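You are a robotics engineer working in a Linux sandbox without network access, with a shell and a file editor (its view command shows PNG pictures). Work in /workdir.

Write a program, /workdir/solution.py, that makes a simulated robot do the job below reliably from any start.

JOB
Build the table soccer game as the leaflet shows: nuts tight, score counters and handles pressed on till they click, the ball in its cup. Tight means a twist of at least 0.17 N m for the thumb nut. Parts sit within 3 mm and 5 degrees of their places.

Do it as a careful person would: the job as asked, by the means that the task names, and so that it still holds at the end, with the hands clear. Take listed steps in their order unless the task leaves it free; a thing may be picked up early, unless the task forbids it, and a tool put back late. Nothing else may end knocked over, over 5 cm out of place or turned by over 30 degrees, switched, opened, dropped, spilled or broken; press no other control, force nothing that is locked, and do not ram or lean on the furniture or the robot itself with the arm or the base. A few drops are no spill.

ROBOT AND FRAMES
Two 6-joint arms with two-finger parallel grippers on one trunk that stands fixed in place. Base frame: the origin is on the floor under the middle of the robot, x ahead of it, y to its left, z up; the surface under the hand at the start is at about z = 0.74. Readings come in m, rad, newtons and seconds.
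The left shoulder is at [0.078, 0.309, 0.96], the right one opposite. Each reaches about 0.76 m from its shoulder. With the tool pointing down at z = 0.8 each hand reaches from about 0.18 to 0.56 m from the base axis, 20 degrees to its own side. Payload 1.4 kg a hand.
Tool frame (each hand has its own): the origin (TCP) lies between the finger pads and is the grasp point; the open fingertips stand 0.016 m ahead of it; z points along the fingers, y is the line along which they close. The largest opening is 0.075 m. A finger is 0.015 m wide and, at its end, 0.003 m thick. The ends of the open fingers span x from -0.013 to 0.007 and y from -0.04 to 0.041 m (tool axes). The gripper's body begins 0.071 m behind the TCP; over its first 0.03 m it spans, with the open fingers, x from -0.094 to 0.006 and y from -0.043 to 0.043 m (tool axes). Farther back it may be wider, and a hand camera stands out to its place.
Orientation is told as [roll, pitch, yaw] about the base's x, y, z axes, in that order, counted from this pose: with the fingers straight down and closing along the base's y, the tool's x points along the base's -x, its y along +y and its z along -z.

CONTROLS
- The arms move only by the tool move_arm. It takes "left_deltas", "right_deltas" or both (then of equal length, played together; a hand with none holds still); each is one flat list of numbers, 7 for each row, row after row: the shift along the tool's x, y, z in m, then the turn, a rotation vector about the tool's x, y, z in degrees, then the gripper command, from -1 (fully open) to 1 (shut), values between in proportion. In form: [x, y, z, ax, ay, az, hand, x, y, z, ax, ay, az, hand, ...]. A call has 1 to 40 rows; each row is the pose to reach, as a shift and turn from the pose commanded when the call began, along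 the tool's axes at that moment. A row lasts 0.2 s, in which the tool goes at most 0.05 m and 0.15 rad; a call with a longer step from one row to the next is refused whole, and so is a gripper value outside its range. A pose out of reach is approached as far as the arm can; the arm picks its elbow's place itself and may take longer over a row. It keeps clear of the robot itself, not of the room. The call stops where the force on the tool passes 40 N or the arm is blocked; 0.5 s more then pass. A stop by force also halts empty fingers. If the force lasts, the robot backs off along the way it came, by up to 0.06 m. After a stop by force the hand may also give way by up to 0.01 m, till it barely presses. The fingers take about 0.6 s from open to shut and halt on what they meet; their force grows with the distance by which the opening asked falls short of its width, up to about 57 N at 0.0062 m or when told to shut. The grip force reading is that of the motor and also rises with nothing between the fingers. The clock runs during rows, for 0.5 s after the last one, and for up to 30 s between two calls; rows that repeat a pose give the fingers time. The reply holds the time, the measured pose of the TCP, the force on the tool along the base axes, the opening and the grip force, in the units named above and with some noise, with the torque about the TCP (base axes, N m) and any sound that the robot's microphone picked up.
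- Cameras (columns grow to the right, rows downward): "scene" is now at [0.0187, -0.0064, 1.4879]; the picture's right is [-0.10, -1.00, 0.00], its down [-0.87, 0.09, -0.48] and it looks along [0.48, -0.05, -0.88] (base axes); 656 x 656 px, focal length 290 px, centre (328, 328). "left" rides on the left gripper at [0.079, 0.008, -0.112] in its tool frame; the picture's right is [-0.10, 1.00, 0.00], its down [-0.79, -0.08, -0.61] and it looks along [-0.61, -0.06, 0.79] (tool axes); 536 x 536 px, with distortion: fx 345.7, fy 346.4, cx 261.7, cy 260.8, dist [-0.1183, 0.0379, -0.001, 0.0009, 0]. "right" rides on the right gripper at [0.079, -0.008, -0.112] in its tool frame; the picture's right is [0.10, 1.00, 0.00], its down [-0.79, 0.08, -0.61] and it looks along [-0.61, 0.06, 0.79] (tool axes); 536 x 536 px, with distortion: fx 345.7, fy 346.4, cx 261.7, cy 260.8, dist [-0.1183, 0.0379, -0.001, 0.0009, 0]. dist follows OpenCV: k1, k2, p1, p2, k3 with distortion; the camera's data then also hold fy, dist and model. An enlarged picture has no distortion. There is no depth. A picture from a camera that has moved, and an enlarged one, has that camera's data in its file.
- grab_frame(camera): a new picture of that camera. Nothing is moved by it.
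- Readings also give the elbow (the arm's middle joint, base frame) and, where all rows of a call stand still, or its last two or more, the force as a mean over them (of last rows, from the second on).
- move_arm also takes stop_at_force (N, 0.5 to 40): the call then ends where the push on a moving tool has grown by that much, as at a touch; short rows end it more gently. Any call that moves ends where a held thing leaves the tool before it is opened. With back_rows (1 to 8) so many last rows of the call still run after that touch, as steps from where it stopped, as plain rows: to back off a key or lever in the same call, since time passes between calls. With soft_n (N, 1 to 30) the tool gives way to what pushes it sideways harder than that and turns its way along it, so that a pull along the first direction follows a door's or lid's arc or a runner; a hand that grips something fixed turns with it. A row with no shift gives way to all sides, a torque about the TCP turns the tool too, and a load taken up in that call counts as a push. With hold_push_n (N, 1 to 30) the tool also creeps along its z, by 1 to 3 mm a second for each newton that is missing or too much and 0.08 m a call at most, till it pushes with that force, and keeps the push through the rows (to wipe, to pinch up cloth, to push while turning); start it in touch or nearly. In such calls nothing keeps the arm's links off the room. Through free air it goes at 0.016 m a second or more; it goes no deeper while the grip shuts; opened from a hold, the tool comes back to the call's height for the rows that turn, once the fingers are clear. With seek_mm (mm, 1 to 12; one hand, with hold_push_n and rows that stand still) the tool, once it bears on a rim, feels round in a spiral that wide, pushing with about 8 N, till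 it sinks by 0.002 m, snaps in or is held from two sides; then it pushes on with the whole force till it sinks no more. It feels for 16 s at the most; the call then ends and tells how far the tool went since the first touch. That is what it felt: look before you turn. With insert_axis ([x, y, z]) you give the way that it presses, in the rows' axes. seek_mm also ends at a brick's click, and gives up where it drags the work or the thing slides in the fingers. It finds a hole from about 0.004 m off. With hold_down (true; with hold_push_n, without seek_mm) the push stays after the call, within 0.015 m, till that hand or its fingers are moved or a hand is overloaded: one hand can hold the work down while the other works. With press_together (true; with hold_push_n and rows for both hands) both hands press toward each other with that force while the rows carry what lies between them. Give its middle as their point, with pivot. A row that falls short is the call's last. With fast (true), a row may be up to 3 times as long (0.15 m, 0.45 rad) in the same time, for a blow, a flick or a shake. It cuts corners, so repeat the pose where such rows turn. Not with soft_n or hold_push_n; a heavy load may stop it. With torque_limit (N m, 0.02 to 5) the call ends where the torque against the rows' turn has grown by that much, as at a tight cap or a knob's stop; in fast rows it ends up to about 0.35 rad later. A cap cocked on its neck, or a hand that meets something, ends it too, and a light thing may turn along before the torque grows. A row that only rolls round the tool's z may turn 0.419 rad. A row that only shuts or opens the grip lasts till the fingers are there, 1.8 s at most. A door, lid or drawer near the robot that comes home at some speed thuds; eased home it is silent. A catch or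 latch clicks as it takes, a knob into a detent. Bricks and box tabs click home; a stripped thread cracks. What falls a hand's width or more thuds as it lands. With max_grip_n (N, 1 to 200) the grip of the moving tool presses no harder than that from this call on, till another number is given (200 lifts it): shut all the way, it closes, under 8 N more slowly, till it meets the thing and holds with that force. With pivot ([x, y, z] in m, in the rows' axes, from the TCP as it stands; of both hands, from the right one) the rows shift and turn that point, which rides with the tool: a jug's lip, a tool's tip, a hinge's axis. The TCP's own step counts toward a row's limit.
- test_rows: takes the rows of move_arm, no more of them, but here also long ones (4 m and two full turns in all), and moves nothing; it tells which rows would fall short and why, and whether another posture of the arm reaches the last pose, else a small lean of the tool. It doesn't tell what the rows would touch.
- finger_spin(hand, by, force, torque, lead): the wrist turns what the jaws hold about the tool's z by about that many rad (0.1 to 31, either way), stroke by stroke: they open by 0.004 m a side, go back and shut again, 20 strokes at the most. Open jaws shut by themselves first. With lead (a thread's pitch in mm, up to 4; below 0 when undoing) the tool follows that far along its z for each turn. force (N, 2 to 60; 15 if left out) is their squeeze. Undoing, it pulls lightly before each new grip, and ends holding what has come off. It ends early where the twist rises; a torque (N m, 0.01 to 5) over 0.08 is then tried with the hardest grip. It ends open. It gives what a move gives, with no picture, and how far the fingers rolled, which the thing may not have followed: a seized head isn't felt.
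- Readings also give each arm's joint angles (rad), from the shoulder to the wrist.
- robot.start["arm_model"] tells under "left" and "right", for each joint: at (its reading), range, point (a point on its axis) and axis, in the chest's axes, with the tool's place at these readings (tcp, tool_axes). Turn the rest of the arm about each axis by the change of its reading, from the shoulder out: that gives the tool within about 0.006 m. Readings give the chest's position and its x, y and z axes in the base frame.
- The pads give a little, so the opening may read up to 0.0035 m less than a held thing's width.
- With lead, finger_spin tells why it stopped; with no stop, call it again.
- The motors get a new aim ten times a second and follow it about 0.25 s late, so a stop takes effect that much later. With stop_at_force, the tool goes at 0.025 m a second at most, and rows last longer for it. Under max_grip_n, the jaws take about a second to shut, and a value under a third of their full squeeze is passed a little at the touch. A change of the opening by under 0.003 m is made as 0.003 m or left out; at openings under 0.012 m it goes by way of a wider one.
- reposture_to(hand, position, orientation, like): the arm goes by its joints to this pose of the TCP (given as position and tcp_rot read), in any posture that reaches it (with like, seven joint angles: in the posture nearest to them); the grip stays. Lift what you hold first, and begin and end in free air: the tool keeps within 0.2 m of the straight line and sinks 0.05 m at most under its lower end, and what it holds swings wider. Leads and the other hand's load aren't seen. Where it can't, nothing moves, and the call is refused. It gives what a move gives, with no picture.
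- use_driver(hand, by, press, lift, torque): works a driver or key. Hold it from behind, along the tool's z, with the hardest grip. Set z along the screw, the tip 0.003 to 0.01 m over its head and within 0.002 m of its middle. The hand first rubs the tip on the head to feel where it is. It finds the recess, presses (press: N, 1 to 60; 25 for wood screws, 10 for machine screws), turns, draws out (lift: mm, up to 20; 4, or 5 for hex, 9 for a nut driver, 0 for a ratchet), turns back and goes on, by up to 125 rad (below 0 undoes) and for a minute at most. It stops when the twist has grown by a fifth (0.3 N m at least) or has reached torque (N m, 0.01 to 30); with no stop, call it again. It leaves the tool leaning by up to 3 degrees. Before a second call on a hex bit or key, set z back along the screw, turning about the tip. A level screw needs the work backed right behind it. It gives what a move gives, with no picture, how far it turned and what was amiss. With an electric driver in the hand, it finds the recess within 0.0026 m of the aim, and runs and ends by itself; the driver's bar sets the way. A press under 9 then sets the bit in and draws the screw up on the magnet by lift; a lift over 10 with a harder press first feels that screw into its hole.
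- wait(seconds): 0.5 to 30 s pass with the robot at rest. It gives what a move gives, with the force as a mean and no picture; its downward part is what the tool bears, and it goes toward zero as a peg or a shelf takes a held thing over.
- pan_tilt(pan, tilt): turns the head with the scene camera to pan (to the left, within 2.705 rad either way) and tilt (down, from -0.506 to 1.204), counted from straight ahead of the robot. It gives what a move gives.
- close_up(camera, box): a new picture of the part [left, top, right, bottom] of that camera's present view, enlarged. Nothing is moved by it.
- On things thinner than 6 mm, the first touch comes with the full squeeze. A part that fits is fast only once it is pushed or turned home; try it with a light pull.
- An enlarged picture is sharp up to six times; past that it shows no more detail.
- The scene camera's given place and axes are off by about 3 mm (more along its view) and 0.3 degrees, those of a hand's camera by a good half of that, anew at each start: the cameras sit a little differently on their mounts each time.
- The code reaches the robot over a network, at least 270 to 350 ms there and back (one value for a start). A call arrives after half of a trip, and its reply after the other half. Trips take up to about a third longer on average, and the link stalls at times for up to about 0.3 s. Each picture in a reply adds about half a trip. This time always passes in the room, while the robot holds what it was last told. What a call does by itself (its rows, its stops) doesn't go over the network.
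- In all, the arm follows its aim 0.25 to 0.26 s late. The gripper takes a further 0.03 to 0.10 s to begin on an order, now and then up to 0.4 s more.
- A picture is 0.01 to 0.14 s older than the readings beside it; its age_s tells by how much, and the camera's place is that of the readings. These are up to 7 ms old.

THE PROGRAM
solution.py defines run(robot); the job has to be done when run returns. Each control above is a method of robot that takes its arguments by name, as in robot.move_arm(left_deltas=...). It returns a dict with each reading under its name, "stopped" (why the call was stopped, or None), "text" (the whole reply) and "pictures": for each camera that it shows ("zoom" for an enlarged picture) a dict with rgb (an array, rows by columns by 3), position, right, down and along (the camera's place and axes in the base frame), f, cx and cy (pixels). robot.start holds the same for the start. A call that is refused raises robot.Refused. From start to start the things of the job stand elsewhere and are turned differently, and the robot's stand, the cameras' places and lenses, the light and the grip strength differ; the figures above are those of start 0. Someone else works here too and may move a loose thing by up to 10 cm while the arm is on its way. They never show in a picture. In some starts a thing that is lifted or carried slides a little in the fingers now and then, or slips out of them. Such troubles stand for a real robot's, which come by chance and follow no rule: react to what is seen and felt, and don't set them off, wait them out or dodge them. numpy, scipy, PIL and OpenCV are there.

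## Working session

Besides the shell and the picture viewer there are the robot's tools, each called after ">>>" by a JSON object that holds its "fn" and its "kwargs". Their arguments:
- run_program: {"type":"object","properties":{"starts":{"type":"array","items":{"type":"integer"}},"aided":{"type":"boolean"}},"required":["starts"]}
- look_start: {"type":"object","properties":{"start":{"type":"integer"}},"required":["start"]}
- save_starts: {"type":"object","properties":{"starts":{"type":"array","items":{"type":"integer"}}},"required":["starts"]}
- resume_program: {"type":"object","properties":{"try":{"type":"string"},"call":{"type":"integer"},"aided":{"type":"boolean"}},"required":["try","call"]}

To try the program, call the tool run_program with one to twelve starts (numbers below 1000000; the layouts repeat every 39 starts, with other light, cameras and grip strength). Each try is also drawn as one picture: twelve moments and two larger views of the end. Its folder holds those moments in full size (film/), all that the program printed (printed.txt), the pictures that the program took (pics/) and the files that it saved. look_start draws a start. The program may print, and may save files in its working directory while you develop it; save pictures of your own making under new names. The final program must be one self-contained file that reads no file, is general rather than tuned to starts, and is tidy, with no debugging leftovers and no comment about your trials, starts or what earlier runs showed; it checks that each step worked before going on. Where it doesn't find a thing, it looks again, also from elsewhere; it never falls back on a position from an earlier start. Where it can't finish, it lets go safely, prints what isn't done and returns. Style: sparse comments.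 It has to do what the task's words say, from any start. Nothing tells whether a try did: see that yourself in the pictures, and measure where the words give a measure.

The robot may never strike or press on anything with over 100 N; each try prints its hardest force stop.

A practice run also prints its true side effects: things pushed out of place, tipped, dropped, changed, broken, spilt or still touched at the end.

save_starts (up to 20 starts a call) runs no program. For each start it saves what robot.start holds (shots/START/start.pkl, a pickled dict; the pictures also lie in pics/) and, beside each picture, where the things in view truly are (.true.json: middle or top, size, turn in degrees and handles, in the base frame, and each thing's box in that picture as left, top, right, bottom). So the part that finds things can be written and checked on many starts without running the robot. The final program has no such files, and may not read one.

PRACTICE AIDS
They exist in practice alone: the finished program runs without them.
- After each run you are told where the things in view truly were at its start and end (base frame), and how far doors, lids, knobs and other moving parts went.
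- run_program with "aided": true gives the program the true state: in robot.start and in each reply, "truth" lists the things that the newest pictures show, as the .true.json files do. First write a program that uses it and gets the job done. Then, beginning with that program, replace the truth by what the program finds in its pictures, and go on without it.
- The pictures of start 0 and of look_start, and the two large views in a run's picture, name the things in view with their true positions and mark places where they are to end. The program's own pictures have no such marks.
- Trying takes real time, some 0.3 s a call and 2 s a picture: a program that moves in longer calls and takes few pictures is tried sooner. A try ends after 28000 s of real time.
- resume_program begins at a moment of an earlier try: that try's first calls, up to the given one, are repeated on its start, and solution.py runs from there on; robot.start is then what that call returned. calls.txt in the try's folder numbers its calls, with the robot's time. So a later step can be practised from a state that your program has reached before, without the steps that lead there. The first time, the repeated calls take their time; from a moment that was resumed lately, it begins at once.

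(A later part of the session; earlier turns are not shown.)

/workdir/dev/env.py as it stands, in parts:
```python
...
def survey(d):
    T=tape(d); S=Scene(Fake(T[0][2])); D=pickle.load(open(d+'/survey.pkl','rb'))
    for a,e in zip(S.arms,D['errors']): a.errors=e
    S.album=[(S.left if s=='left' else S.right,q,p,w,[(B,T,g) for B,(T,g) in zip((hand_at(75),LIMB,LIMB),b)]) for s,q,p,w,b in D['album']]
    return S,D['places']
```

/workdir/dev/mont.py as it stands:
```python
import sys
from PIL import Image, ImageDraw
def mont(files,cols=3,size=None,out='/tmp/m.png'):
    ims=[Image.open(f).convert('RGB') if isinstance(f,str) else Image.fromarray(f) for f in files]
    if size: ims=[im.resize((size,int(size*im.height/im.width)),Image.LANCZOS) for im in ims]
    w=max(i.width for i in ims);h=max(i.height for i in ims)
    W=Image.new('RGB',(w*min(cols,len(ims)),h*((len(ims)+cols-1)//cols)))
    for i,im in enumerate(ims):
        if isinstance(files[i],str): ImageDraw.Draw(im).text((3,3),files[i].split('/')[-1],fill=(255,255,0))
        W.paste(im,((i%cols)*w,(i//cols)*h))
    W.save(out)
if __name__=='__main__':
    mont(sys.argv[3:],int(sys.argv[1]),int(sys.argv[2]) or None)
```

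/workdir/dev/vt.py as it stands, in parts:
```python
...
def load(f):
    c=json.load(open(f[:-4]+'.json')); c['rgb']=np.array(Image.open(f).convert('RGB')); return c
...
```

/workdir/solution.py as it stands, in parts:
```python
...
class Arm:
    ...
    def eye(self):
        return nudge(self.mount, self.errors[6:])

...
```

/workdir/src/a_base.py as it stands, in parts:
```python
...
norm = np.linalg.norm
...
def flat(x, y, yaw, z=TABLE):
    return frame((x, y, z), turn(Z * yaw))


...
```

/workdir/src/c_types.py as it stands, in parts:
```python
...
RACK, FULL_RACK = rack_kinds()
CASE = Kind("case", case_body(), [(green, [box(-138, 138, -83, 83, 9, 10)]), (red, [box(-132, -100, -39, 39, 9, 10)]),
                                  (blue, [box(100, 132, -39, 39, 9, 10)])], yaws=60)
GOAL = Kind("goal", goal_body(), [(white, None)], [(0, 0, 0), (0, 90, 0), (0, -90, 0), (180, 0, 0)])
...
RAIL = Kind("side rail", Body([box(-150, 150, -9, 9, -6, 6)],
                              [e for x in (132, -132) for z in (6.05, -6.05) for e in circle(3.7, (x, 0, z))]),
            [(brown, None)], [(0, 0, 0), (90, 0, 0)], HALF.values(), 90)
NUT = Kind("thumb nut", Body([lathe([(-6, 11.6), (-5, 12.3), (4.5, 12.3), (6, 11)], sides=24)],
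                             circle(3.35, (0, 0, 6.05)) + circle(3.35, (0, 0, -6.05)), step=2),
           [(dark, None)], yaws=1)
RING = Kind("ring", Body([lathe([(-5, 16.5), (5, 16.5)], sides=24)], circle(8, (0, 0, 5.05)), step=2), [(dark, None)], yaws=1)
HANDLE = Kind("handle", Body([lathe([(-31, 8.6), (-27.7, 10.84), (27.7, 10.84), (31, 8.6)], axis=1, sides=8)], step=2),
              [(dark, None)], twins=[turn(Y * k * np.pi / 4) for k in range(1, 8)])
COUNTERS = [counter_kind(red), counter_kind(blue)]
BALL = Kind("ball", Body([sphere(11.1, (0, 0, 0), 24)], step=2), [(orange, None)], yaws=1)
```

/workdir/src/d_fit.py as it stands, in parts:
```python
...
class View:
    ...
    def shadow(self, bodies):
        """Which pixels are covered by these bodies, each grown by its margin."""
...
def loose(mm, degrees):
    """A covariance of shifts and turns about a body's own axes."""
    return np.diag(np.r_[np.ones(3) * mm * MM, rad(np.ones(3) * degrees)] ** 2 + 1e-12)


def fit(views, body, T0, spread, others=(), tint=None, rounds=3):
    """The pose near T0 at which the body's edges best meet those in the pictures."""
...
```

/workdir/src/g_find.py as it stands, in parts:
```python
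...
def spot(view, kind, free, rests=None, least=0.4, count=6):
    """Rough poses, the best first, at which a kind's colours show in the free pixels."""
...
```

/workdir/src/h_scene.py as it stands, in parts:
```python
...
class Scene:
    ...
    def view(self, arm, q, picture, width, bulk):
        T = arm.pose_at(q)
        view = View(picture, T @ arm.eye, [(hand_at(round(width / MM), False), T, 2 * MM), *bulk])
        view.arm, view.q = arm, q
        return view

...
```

View /tmp/m.png

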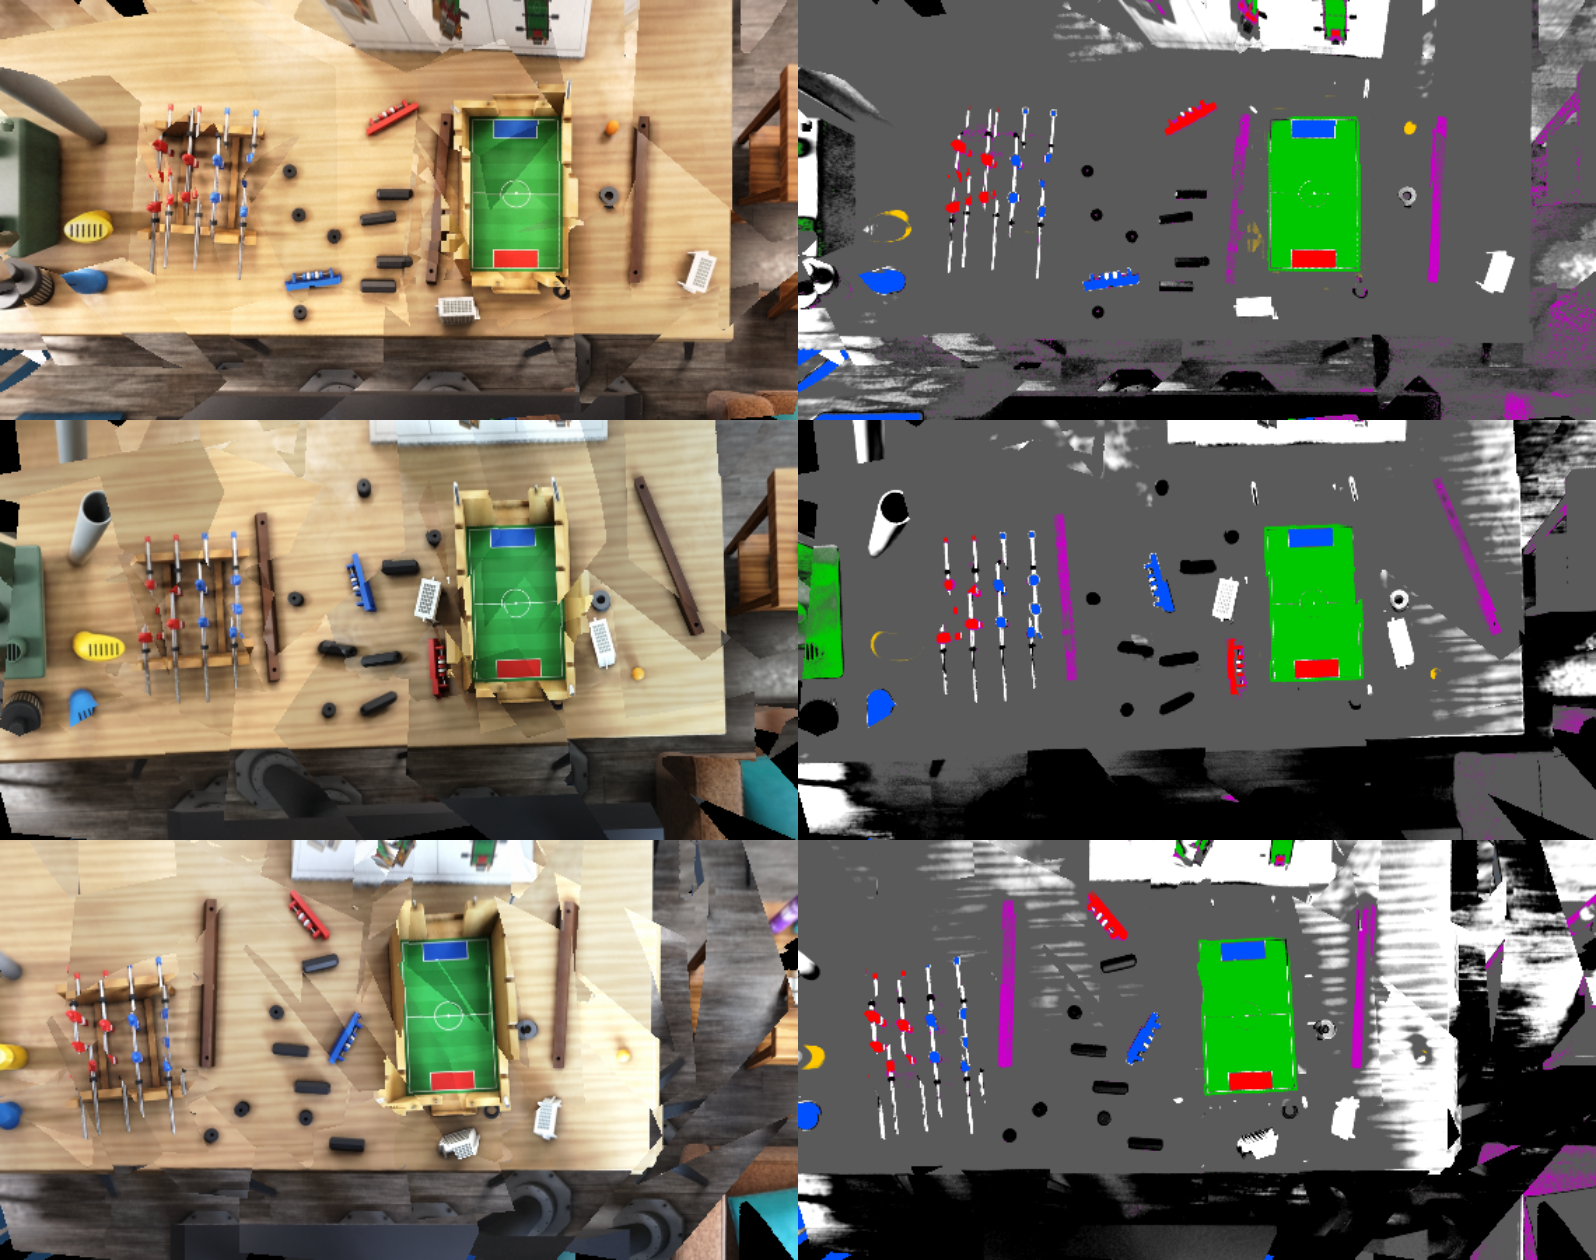

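```bash
cd /workdir/dev && cat > det.py <<'E'
from env import *
KINDS=[GOAL,RAIL,HANDLE,NUT,RING,BALL,*COUNTERS]
def overlap(view,kind,T,free):
    own=view.shadow([(kind.body,T,0)]); near=view.shadow([(kind.body,T,.005)])&free
    t=kind.patches[0][0](view.image[near]); o=own[near]
    return (t*o).sum()/max(np.maximum(t,o).sum(),1), (own&free).sum()/max(own.sum(),1)
def resting(T,mm,deg,z=2,tilt=.7):
    R=np.kron(np.eye(2),T[:3,:3]); return R.T@loose([mm,mm,z],[tilt,tilt,deg])@R
if __name__=='__main__':
  out={}
  for k in sys.argv[1:]:
    S,P=survey(f'/workdir/runs/013_start{k}'); fixed=[(CASE.body,flat(*P[0]),.003),(FULL_RACK.body,flat(*P[1]),.003)]; t0=time.time(); found=[]
    for n,shot in enumerate(S.album):
        v=S.view(*shot); free=~v.shadow(v.screens+fixed)
        for K in KINDS:
            for s,T in spot(v,K,free,rests=[1] if K in COUNTERS else [0],least=.4):
                f=fit([v],K.body,T,resting(T,4,6 if K.yaws>1 else .01),fixed,K.tint,rounds=2)
                found.append((K.name,n,s,f.score,f.count,*overlap(v,K,f.pose,free),f.pose))
    print(k,len(found),time.time()-t0); pickle.dump(found,open(f'/tmp/det{k}.pkl','wb'))
E
(OMP_NUM_THREADS=1 python3 det.py 0 3 6 10 & OMP_NUM_THREADS=1 python3 det.py 13 15 16 26; wait); cat > t.py <<'E'
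from env import *
for k in sys.argv[1:]:
    F=pickle.load(open(f'/tmp/det{k}.pkl','rb')); groups=[]
    for f in sorted(F,key=lambda f:-f[3]*f[5]):
        for g in groups:
            if g[0][0]==f[0] and norm(g[0][-1][:2,3]-f[-1][:2,3])<(.05 if 'rail' in f[0] else .015): g.append(f); break
        else: groups.append([f])
    print('start',k)
    for g in sorted(groups,key=lambda g:(g[0][0],-sum(f[3]*f[5] for f in g))):
        if len(g)>1 or g[0][3]*g[0][5]>.45: print(f'{g[0][0]:20s}',(g[0][-1][:2,3]*1000).round(),len(g),'med',np.median([f[2:7] for f in g],0),'best',np.array(g[0][2:7]))
E
python3 t.py 16
```

```text
0 487 18.891820430755615
3 525 17.40059232711792
6 662 20.208130836486816
10 659 19.45771551132202
13 645 21.196894645690918
15 599 20.04682207107544
16 726 21.443483352661133
26 694 21.031792402267456
start 16
ball                 [464. 688.] 5 med [0.59 0.16 1.68 0.52 1.  ] best [0.64 0.37 3.73 0.66 1.  ]
ball                 [482. 713.] 2 med [0.63 0.2  1.64 0.53 1.  ] best [0.62 0.21 1.78 0.54 1.  ]
ball                 [ 466. -377.] 2 med [0.53 0.17 1.87 0.32 1.  ] best [0.63 0.17 2.31 0.44 1.  ]
blue score counter   [496. 114.] 6 med [ 0.75  0.8  55.37  0.69  1.  ] best [ 0.72  0.81 76.93  0.82  1.  ]
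blue score counter   [356. 716.] 3 med [0.5  0.11 6.61 0.45 0.87] best [0.5  0.1  5.39 0.53 0.77]
blue score counter   [349. 697.] 4 med [0.47 0.07 5.01 0.46 1.  ] best [0.45 0.11 6.37 0.44 1.  ]
blue score counter   [ 198. -127.] 2 med [0.48 0.1  7.05 0.49 1.  ] best [0.48 0.1  7.06 0.53 1.  ]
goal                 [308. -99.] 8 med [ 0.75  0.61 55.01  0.82  1.  ] best [ 0.87  0.71 67.29  0.89  1.  ]
goal                 [ 350. -258.] 5 med [ 0.71  0.6  58.75  0.69  1.  ] best [ 0.89  0.66 59.    0.94  1.  ]
goal                 [ 814. -101.] 2 med [0.67 0.32 9.31 0.8  0.75] best [ 0.71  0.4  10.28  0.86  0.61]
goal                 [719. -70.] 2 med [ 0.6   0.41 11.03  0.49  0.48] best [ 0.6   0.41 11.11  0.49  0.48]
goal                 [ 833. -188.] 3 med [0.68 0.17 7.55 0.79 1.  ] best [ 0.68  0.24 17.17  0.79  1.  ]
goal                 [821. 187.] 2 med [ 0.63  0.26 16.49  0.75  1.  ] best [ 0.63  0.27 20.14  0.76  1.  ]
goal                 [ 815. -168.] 3 med [0.71 0.22 6.33 0.76 0.92] best [0.73 0.23 6.33 0.78 0.62]
goal                 [736. -53.] 2 med [ 0.67  0.3  12.63  0.57  0.68] best [ 0.66  0.31 12.47  0.59  0.67]
goal                 [832. -90.] 3 med [ 0.68  0.17 11.04  0.75  0.99] best [ 0.68  0.22 11.04  0.75  0.82]
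goal                 [235. 691.] 2 med [ 0.66  0.24 17.89  0.57  1.  ] best [ 0.58  0.33 19.3   0.53  1.  ]
goal                 [816. -41.] 2 med [ 0.64  0.17 11.91  0.75  0.96] best [ 0.6   0.22 18.04  0.76  1.  ]
goal                 [620. 695.] 3 med [ 0.62  0.23 12.56  0.48  0.85] best [ 0.79  0.27 12.56  0.49  0.84]
goal                 [837. 196.] 3 med [0.66 0.13 7.17 0.67 1.  ] best [0.66 0.13 7.17 0.67 1.  ]
goal                 [758.   5.] 3 med [ 0.63  0.17 10.99  0.49  0.9 ] best [ 0.63  0.21 10.58  0.5   0.94]
goal                 [833. -29.] 2 med [0.6  0.14 8.6  0.69 0.99] best [ 0.62  0.19 11.65  0.69  0.98]
goal                 [ 309. -425.] 2 med [ 0.63  0.12 13.75  0.72  1.  ] best [ 0.66  0.19 21.12  0.78  1.  ]
goal                 [810. 110.] 2 med [0.7  0.12 4.33 0.78 0.86] best [0.73 0.13 2.84 0.83 0.76]
goal                 [ 572. -643.] 2 med [ 0.61  0.13 10.55  0.7   0.94] best [ 0.66  0.17 13.41  0.63  0.88]
goal                 [ 765. -144.] 2 med [0.64 0.16 8.04 0.54 0.92] best [0.68 0.16 7.14 0.59 0.95]
goal                 [776. -42.] 3 med [0.63 0.06 3.76 0.63 0.98] best [ 0.63  0.13 10.83  0.52  0.98]
goal                 [ 816. -212.] 2 med [0.65 0.06 2.88 0.75 0.99] best [0.61 0.09 4.25 0.71 1.  ]
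goal                 [548. 149.] 2 med [0.65 0.03 1.57 0.69 0.76] best [0.65 0.05 1.94 0.73 0.55]
goal                 [763. 322.] 2 med [0.44 0.01 0.4  0.46 0.99] best [0.4  0.01 0.77 0.45 1.  ]
handle               [474. 204.] 8 med [ 0.54  0.99 24.14  0.81  1.  ] best [ 0.54  1.   26.38  0.83  1.  ]
handle               [405. 167.] 7 med [ 0.79  1.   20.65  0.77  1.  ] best [ 0.83  0.98 25.41  0.81  1.  ]
handle               [627. 152.] 6 med [ 0.55  0.87 17.66  0.59  1.  ] best [ 0.6   1.   35.67  0.59  1.  ]
handle               [304. 105.] 4 med [ 0.84  0.87 17.52  0.77  1.  ] best [ 0.84  0.95 23.36  0.8   1.  ]
handle               [ 349. -243.] 3 med [0.61 0.55 4.26 0.62 0.7 ] best [0.69 0.55 4.26 0.7  0.7 ]
handle               [202. 595.] 1 med [0.79 0.85 5.62 0.87 0.77] best [0.79 0.85 5.62 0.87 0.77]
handle               [ 256. -106.] 2 med [ 0.68  0.46 11.99  0.78  1.  ] best [0.74 0.46 9.35 0.79 1.  ]
handle               [262. 360.] 3 med [0.52 0.29 9.18 0.69 1.  ] best [0.65 0.41 9.63 0.69 1.  ]
handle               [260. 486.] 2 med [ 0.65  0.43 10.16  0.71  1.  ] best [0.67 0.47 9.64 0.75 1.  ]
handle               [ 262. -171.] 2 med [ 0.59  0.44 13.06  0.69  1.  ] best [ 0.64  0.51 15.55  0.73  1.  ]
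handle               [617. 136.] 1 med [ 0.53  0.88 16.13  0.63  1.  ] best [ 0.53  0.88 16.13  0.63  1.  ]
handle               [262. 465.] 2 med [ 0.53  0.38 10.32  0.68  1.  ] best [0.55 0.44 8.32 0.66 1.  ]
handle               [259. 691.] 2 med [0.6  0.39 6.34 0.58 1.  ] best [0.64 0.46 7.4  0.71 0.99]
handle               [224. 503.] 2 med [0.65 0.26 4.54 0.77 0.98] best [0.63 0.39 6.21 0.75 0.97]
handle               [ 384. -474.] 2 med [0.6  0.23 4.98 0.68 0.99] best [0.63 0.41 8.53 0.71 0.97]
handle               [ 756. -445.] 2 med [0.55 0.31 4.76 0.46 1.  ] best [0.64 0.41 5.57 0.55 1.  ]
handle               [ 693. -437.] 3 med [0.54 0.23 3.07 0.4  1.  ] best [0.54 0.35 4.92 0.47 1.  ]
handle               [613. 692.] 3 med [0.7  0.18 1.8  0.51 1.  ] best [0.62 0.21 1.8  0.55 0.75]
handle               [222. 243.] 2 med [0.65 0.15 2.78 0.76 1.  ] best [0.61 0.17 3.32 0.73 1.  ]
handle               [ 334. -440.] 2 med [0.76 0.12 1.83 0.63 1.  ] best [0.84 0.23 3.08 0.59 1.  ]
handle               [ 300. -477.] 2 med [0.63 0.07 2.28 0.68 1.  ] best [0.64 0.12 3.68 0.71 1.  ]
handle               [ 467. -440.] 3 med [0.58 0.03 0.36 0.53 1.  ] best [0.57 0.06 0.62 0.47 1.  ]
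handle               [110.  10.] 2 med [0.64 0.01 0.11 0.62 0.95] best [0.61 0.01 0.21 0.62 1.  ]
red score counter    [714. 167.] 4 med [ 0.67  0.74 61.17  0.58  1.  ] best [ 0.85  0.74 78.32  0.78  1.  ]
ring                 [316. 347.] 10 med [0.53 0.25 8.63 0.44 1.  ] best [0.56 0.3  9.27 0.47 1.  ]
ring                 [619. 708.] 4 med [0.81 0.4  7.85 0.71 1.  ] best [0.84 0.47 7.54 0.72 1.  ]
ring                 [ 509. -220.] 2 med [ 0.54  0.73 21.49  0.64  0.79] best [ 0.66  0.72 26.22  0.66  1.  ]
ring                 [349. 174.] 5 med [0.58 0.3  7.71 0.46 1.  ] best [0.65 0.45 7.71 0.4  1.  ]
ring                 [ 350. -246.] 3 med [0.54 0.37 6.15 0.59 0.73] best [0.65 0.36 6.15 0.72 0.73]
ring                 [477. 223.] 6 med [0.59 0.21 5.96 0.56 1.  ] best [0.63 0.35 6.6  0.59 0.98]
ring                 [411. 148.] 5 med [0.61 0.24 6.87 0.53 1.  ] best [0.67 0.3  2.96 0.53 0.83]
ring                 [545. 235.] 3 med [0.64 0.4  9.68 0.44 1.  ] best [ 0.68  0.43 10.12  0.45  1.  ]
ring                 [642. 133.] 3 med [0.45 0.31 6.66 0.53 1.  ] best [0.45 0.35 6.66 0.53 1.  ]
ring                 [411. 187.] 4 med [0.57 0.19 6.15 0.54 1.  ] best [0.59 0.28 7.25 0.57 1.  ]
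ring                 [304. 120.] 4 med [0.58 0.2  5.01 0.54 1.  ] best [0.61 0.23 5.44 0.56 1.  ]
ring                 [628. 170.] 3 med [0.48 0.24 4.81 0.46 1.  ] best [0.48 0.43 8.56 0.57 1.  ]
ring                 [304.  88.] 4 med [0.59 0.18 4.93 0.51 1.  ] best [0.65 0.23 5.56 0.55 1.  ]
ring                 [471. 190.] 3 med [0.55 0.23 6.7  0.53 1.  ] best [0.59 0.3  8.61 0.53 1.  ]
ring                 [362. 293.] 2 med [0.62 0.32 8.84 0.53 1.  ] best [0.6  0.38 7.47 0.53 1.  ]
ring                 [ 477. -445.] 3 med [0.48 0.1  1.77 0.56 1.  ] best [0.77 0.2  5.45 0.74 1.  ]
ring                 [ 391. -477.] 3 med [0.54 0.16 4.26 0.66 1.  ] best [0.57 0.18 8.2  0.69 1.  ]
ring                 [ 767. -446.] 2 med [0.53 0.24 4.37 0.47 1.  ] best [0.61 0.28 4.77 0.58 1.  ]
ring                 [ 337. -444.] 2 med [0.63 0.16 3.98 0.7  0.99] best [0.67 0.24 4.68 0.69 0.98]
ring                 [ 828. -522.] 2 med [0.59 0.18 2.57 0.55 1.  ] best [0.7  0.25 3.68 0.63 1.  ]
ring                 [ 720. -447.] 2 med [0.49 0.2  3.44 0.44 1.  ] best [0.45 0.21 3.59 0.47 1.  ]
ring                 [248. 498.] 3 med [0.59 0.08 2.97 0.72 1.  ] best [0.59 0.08 4.28 0.72 1.  ]
ring                 [237. 236.] 2 med [0.58 0.11 3.77 0.71 1.  ] best [0.58 0.12 3.94 0.71 1.  ]
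ring                 [ 252. -182.] 2 med [0.54 0.11 3.95 0.67 1.  ] best [0.59 0.13 4.81 0.72 1.  ]
ring                 [ 336. -476.] 2 med [0.6  0.09 4.98 0.7  0.96] best [0.65 0.18 9.93 0.71 1.  ]
ring                 [ 236. -430.] 2 med [0.53 0.09 3.51 0.67 1.  ] best [0.53 0.17 6.06 0.65 1.  ]
ring                 [ 291. -469.] 2 med [0.56 0.07 3.25 0.69 1.  ] best [0.56 0.08 3.6  0.67 1.  ]
ring                 [257. 467.] 2 med [0.59 0.03 1.1  0.64 1.  ] best [0.59 0.07 2.14 0.6  1.  ]
ring                 [ 468. -511.] 3 med [0.55 0.01 0.15 0.54 1.  ] best [0.58 0.04 2.29 0.7  1.  ]
ring                 [115.  33.] 2 med [0.56 0.01 0.26 0.59 1.  ] best [0.54 0.02 0.51 0.56 1.  ]
side rail            [592. 351.] 10 med [ 0.54  0.6  47.61  0.39  1.  ] best [ 0.49  0.88 88.71  0.75  0.64]
side rail            [517. 354.] 2 med [ 0.43  0.86 62.39  0.75  0.53] best [ 0.43  0.89 62.29  0.76  0.52]
side rail            [ 590. -286.] 3 med [ 0.5   0.44 75.65  0.46  1.  ] best [ 0.42  0.67 78.9   0.42  0.81]
side rail            [ 502. -272.] 3 med [ 0.49  0.46 69.66  0.46  1.  ] best [ 0.48  0.48 69.66  0.46  1.  ]
thumb nut            [541. 230.] 7 med [ 0.8   0.85 10.6   0.66  1.  ] best [ 0.82  0.95 22.97  0.9   1.  ]
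thumb nut            [350. 179.] 7 med [0.86 0.79 8.07 0.72 1.  ] best [ 0.86  0.89 13.21  0.74  1.  ]
thumb nut            [366. 293.] 5 med [ 0.85  0.79 14.29  0.8   1.  ] best [ 0.88  0.89 10.32  0.76  1.  ]
thumb nut            [321. 346.] 5 med [ 0.81  0.72 12.87  0.75  1.  ] best [ 0.8   0.88 15.2   0.8   1.  ]
thumb nut            [476. 226.] 7 med [0.67 0.41 6.73 0.64 1.  ] best [0.7  0.56 6.65 0.64 1.  ]
thumb nut            [629. 135.] 5 med [0.5  0.52 7.06 0.57 1.  ] best [0.42 0.77 9.97 0.71 1.  ]
thumb nut            [407. 145.] 4 med [0.69 0.47 5.18 0.65 0.96] best [0.82 0.77 3.41 0.72 0.91]
thumb nut            [306. 126.] 5 med [0.69 0.41 5.03 0.63 1.  ] best [0.66 0.42 4.53 0.63 1.  ]
thumb nut            [409. 190.] 4 med [0.67 0.42 5.98 0.63 1.  ] best [0.7  0.51 6.68 0.64 1.  ]
thumb nut            [306.  80.] 4 med [0.69 0.37 5.46 0.59 1.  ] best [0.68 0.44 5.26 0.57 1.  ]
thumb nut            [471. 182.] 4 med [0.6  0.41 5.62 0.54 1.  ] best [0.62 0.41 6.92 0.62 1.  ]
thumb nut            [617. 703.] 4 med [0.73 0.35 3.83 0.56 1.  ] best [0.73 0.43 4.7  0.63 1.  ]
thumb nut            [624. 172.] 3 med [0.52 0.36 6.05 0.48 1.  ] best [0.52 0.59 6.32 0.57 1.  ]
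thumb nut            [ 340. -246.] 2 med [0.55 0.4  4.6  0.59 0.8 ] best [0.55 0.45 2.47 0.63 0.6 ]
thumb nut            [ 761. -441.] 3 med [0.47 0.25 2.67 0.38 1.  ] best [0.56 0.35 3.24 0.53 1.  ]
thumb nut            [ 474. -440.] 3 med [0.5  0.13 1.25 0.49 1.  ] best [0.7  0.26 4.03 0.61 1.  ]
thumb nut            [254. 520.] 4 med [0.62 0.1  2.15 0.61 1.  ] best [0.58 0.16 2.68 0.59 1.  ]
thumb nut            [ 254. -113.] 2 med [0.62 0.17 2.95 0.71 1.  ] best [0.59 0.18 3.72 0.67 1.  ]
thumb nut            [ 838. -536.] 2 med [0.64 0.2  2.21 0.57 1.  ] best [0.64 0.26 3.2  0.57 1.  ]
thumb nut            [ 256. -188.] 2 med [0.57 0.18 3.33 0.63 1.  ] best [0.63 0.22 3.87 0.68 1.  ]
thumb nut            [ 837. -456.] 2 med [0.55 0.19 1.98 0.51 1.  ] best [0.58 0.2  2.53 0.55 1.  ]
thumb nut            [254. 635.] 2 med [0.51 0.18 1.97 0.5  0.85] best [0.6  0.15 1.86 0.61 0.97]
thumb nut            [ 386. -473.] 2 med [0.58 0.13 3.03 0.63 1.  ] best [0.62 0.24 5.6  0.64 1.  ]
thumb nut            [ 717. -441.] 2 med [0.56 0.16 1.49 0.42 1.  ] best [0.53 0.23 2.13 0.48 1.  ]
thumb nut            [ 252. -425.] 2 med [0.57 0.11 1.8  0.64 1.  ] best [0.61 0.21 3.39 0.66 1.  ]
thumb nut            [112.  35.] 2 med [0.59 0.02 0.2  0.54 1.  ] best [0.57 0.03 0.37 0.51 1.  ]
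thumb nut            [ 473. -505.] 2 med [0.54 0.01 0.1  0.51 1.  ] best [0.53 0.01 0.12 0.53 1.  ]
```

```bash
cd /workdir && ls -la . src dev && wc -l src/*.py
```

```text
.:
total 84
drwxr-xr-x  8 agent agent  4096 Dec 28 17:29 .
drwxr-xr-x 22 root  root   4096 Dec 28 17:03 ..
drwxr-xr-x  2 agent agent  4096 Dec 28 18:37 dev
drwxr-xr-x  2 agent agent  4096 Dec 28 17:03 pics
drwxr-xr-x 24 agent agent  4096 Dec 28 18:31 runs
drwxr-xr-x 29 agent agent  4096 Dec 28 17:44 shots
-rw-r--r--  1 agent agent 48923 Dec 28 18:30 solution.py
drwxr-xr-x  2 agent agent  4096 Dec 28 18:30 src
drwxr-xr-x  3 agent agent  4096 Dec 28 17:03 start0

dev:
total 248
drwxr-xr-x 2 agent agent  4096 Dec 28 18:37 .
drwxr-xr-x 8 agent agent  4096 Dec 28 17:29 ..
-rw-r--r-- 1 agent agent  1975 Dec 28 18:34 ba.py
-rw-r--r-- 1 agent agent  3716 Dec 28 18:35 ba2.py
-rw-r--r-- 1 agent agent   271 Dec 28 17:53 build.py
-rw-r--r-- 1 agent agent   905 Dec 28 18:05 cal1.py
-rw-r--r-- 1 agent agent  1602 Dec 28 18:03 cal2.py
-rw-r--r-- 1 agent agent  2605 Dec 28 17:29 casefit.py
-rw-r--r-- 1 agent agent  2557 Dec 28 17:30 casefit2.py
-rw-r--r-- 1 agent agent  1122 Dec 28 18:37 det.py
-rw-r--r-- 1 agent agent  1114 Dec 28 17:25 e1.py
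-rw-r--r-- 1 agent agent  2485 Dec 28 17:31 e2.py
-rw-r--r-- 1 agent agent  1921 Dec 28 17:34 e3.py
-rw-r--r-- 1 agent agent  2688 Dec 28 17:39 e4.py
-rw-r--r-- 1 agent agent  2530 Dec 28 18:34 env.py
-rw-r--r-- 1 agent agent   939 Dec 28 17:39 fric.py
-rw-r--r-- 1 agent agent  2054 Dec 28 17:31 kin0.py
-rw-r--r-- 1 agent agent  2199 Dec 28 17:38 kinfit.py
-rw-r--r-- 1 agent agent  1813 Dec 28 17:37 kinfit0.py
-rw-r--r-- 1 agent agent   936 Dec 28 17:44 lay.py
-rw-r--r-- 1 agent agent   715 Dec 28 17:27 mont.py
-rw-r--r-- 1 agent agent  1016 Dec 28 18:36 mosaic.py
-rw-r--r-- 1 agent agent   827 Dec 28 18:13 p_goal.py
-rw-r--r-- 1 agent agent  1498 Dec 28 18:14 p_rod.py
-rw-r--r-- 1 agent agent  1388 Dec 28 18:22 p_small.py
-rw-r--r-- 1 agent agent  1665 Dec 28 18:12 pfit.py
-rw-r--r-- 1 agent agent   305 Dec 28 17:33 pm.py
-rw-r--r-- 1 agent agent  1673 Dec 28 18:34 rec.py
-rw-r--r-- 1 agent agent  1139 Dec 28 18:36 recal.py
-rw-r--r-- 1 agent agent 99279 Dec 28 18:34 sights.pkl
-rw-r--r-- 1 agent agent   659 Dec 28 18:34 sights.py
-rw-r--r-- 1 agent agent   598 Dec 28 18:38 t.py
-rw-r--r-- 1 agent agent   302 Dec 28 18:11 vm.py
-rw-r--r-- 1 agent agent   980 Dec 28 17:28 vt.py
-rw-r--r-- 1 agent agent  2685 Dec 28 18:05 x0.py
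-rw-r--r-- 1 agent agent  1950 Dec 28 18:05 x1.py
-rw-r--r-- 1 agent agent   828 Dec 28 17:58 x2.py
-rw-r--r-- 1 agent agent  1346 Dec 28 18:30 x3.py

src:
total 76
drwxr-xr-x 2 agent agent 4096 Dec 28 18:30 .
drwxr-xr-x 8 agent agent 4096 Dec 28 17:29 ..
-rw-r--r-- 1 agent agent 1322 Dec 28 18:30 a_base.py
-rw-r--r-- 1 agent agent 2331 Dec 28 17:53 a_kin.py
-rw-r--r-- 1 agent agent 4332 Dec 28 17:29 b_solid.py
-rw-r--r-- 1 agent agent 3564 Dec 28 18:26 c_parts.py
-rw-r--r-- 1 agent agent 1244 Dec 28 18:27 c_tints.py
-rw-r--r-- 1 agent agent 4502 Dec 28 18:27 c_types.py
-rw-r--r-- 1 agent agent 8056 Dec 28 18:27 d_fit.py
-rw-r--r-- 1 agent agent 9422 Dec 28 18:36 e_arm.py
-rw-r--r-- 1 agent agent 3537 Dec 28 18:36 f_calib.py
-rw-r--r-- 1 agent agent 1908 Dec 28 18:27 g_find.py
-rw-r--r-- 1 agent agent 6571 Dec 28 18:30 h_scene.py
   70 src/a_base.py
   48 src/a_kin.py
   87 src/b_solid.py
   73 src/c_parts.py
   46 src/c_tints.py
   76 src/c_types.py
  169 src/d_fit.py
  205 src/e_arm.py
   80 src/f_calib.py
   37 src/g_find.py
  137 src/h_scene.py
 1028 total
```

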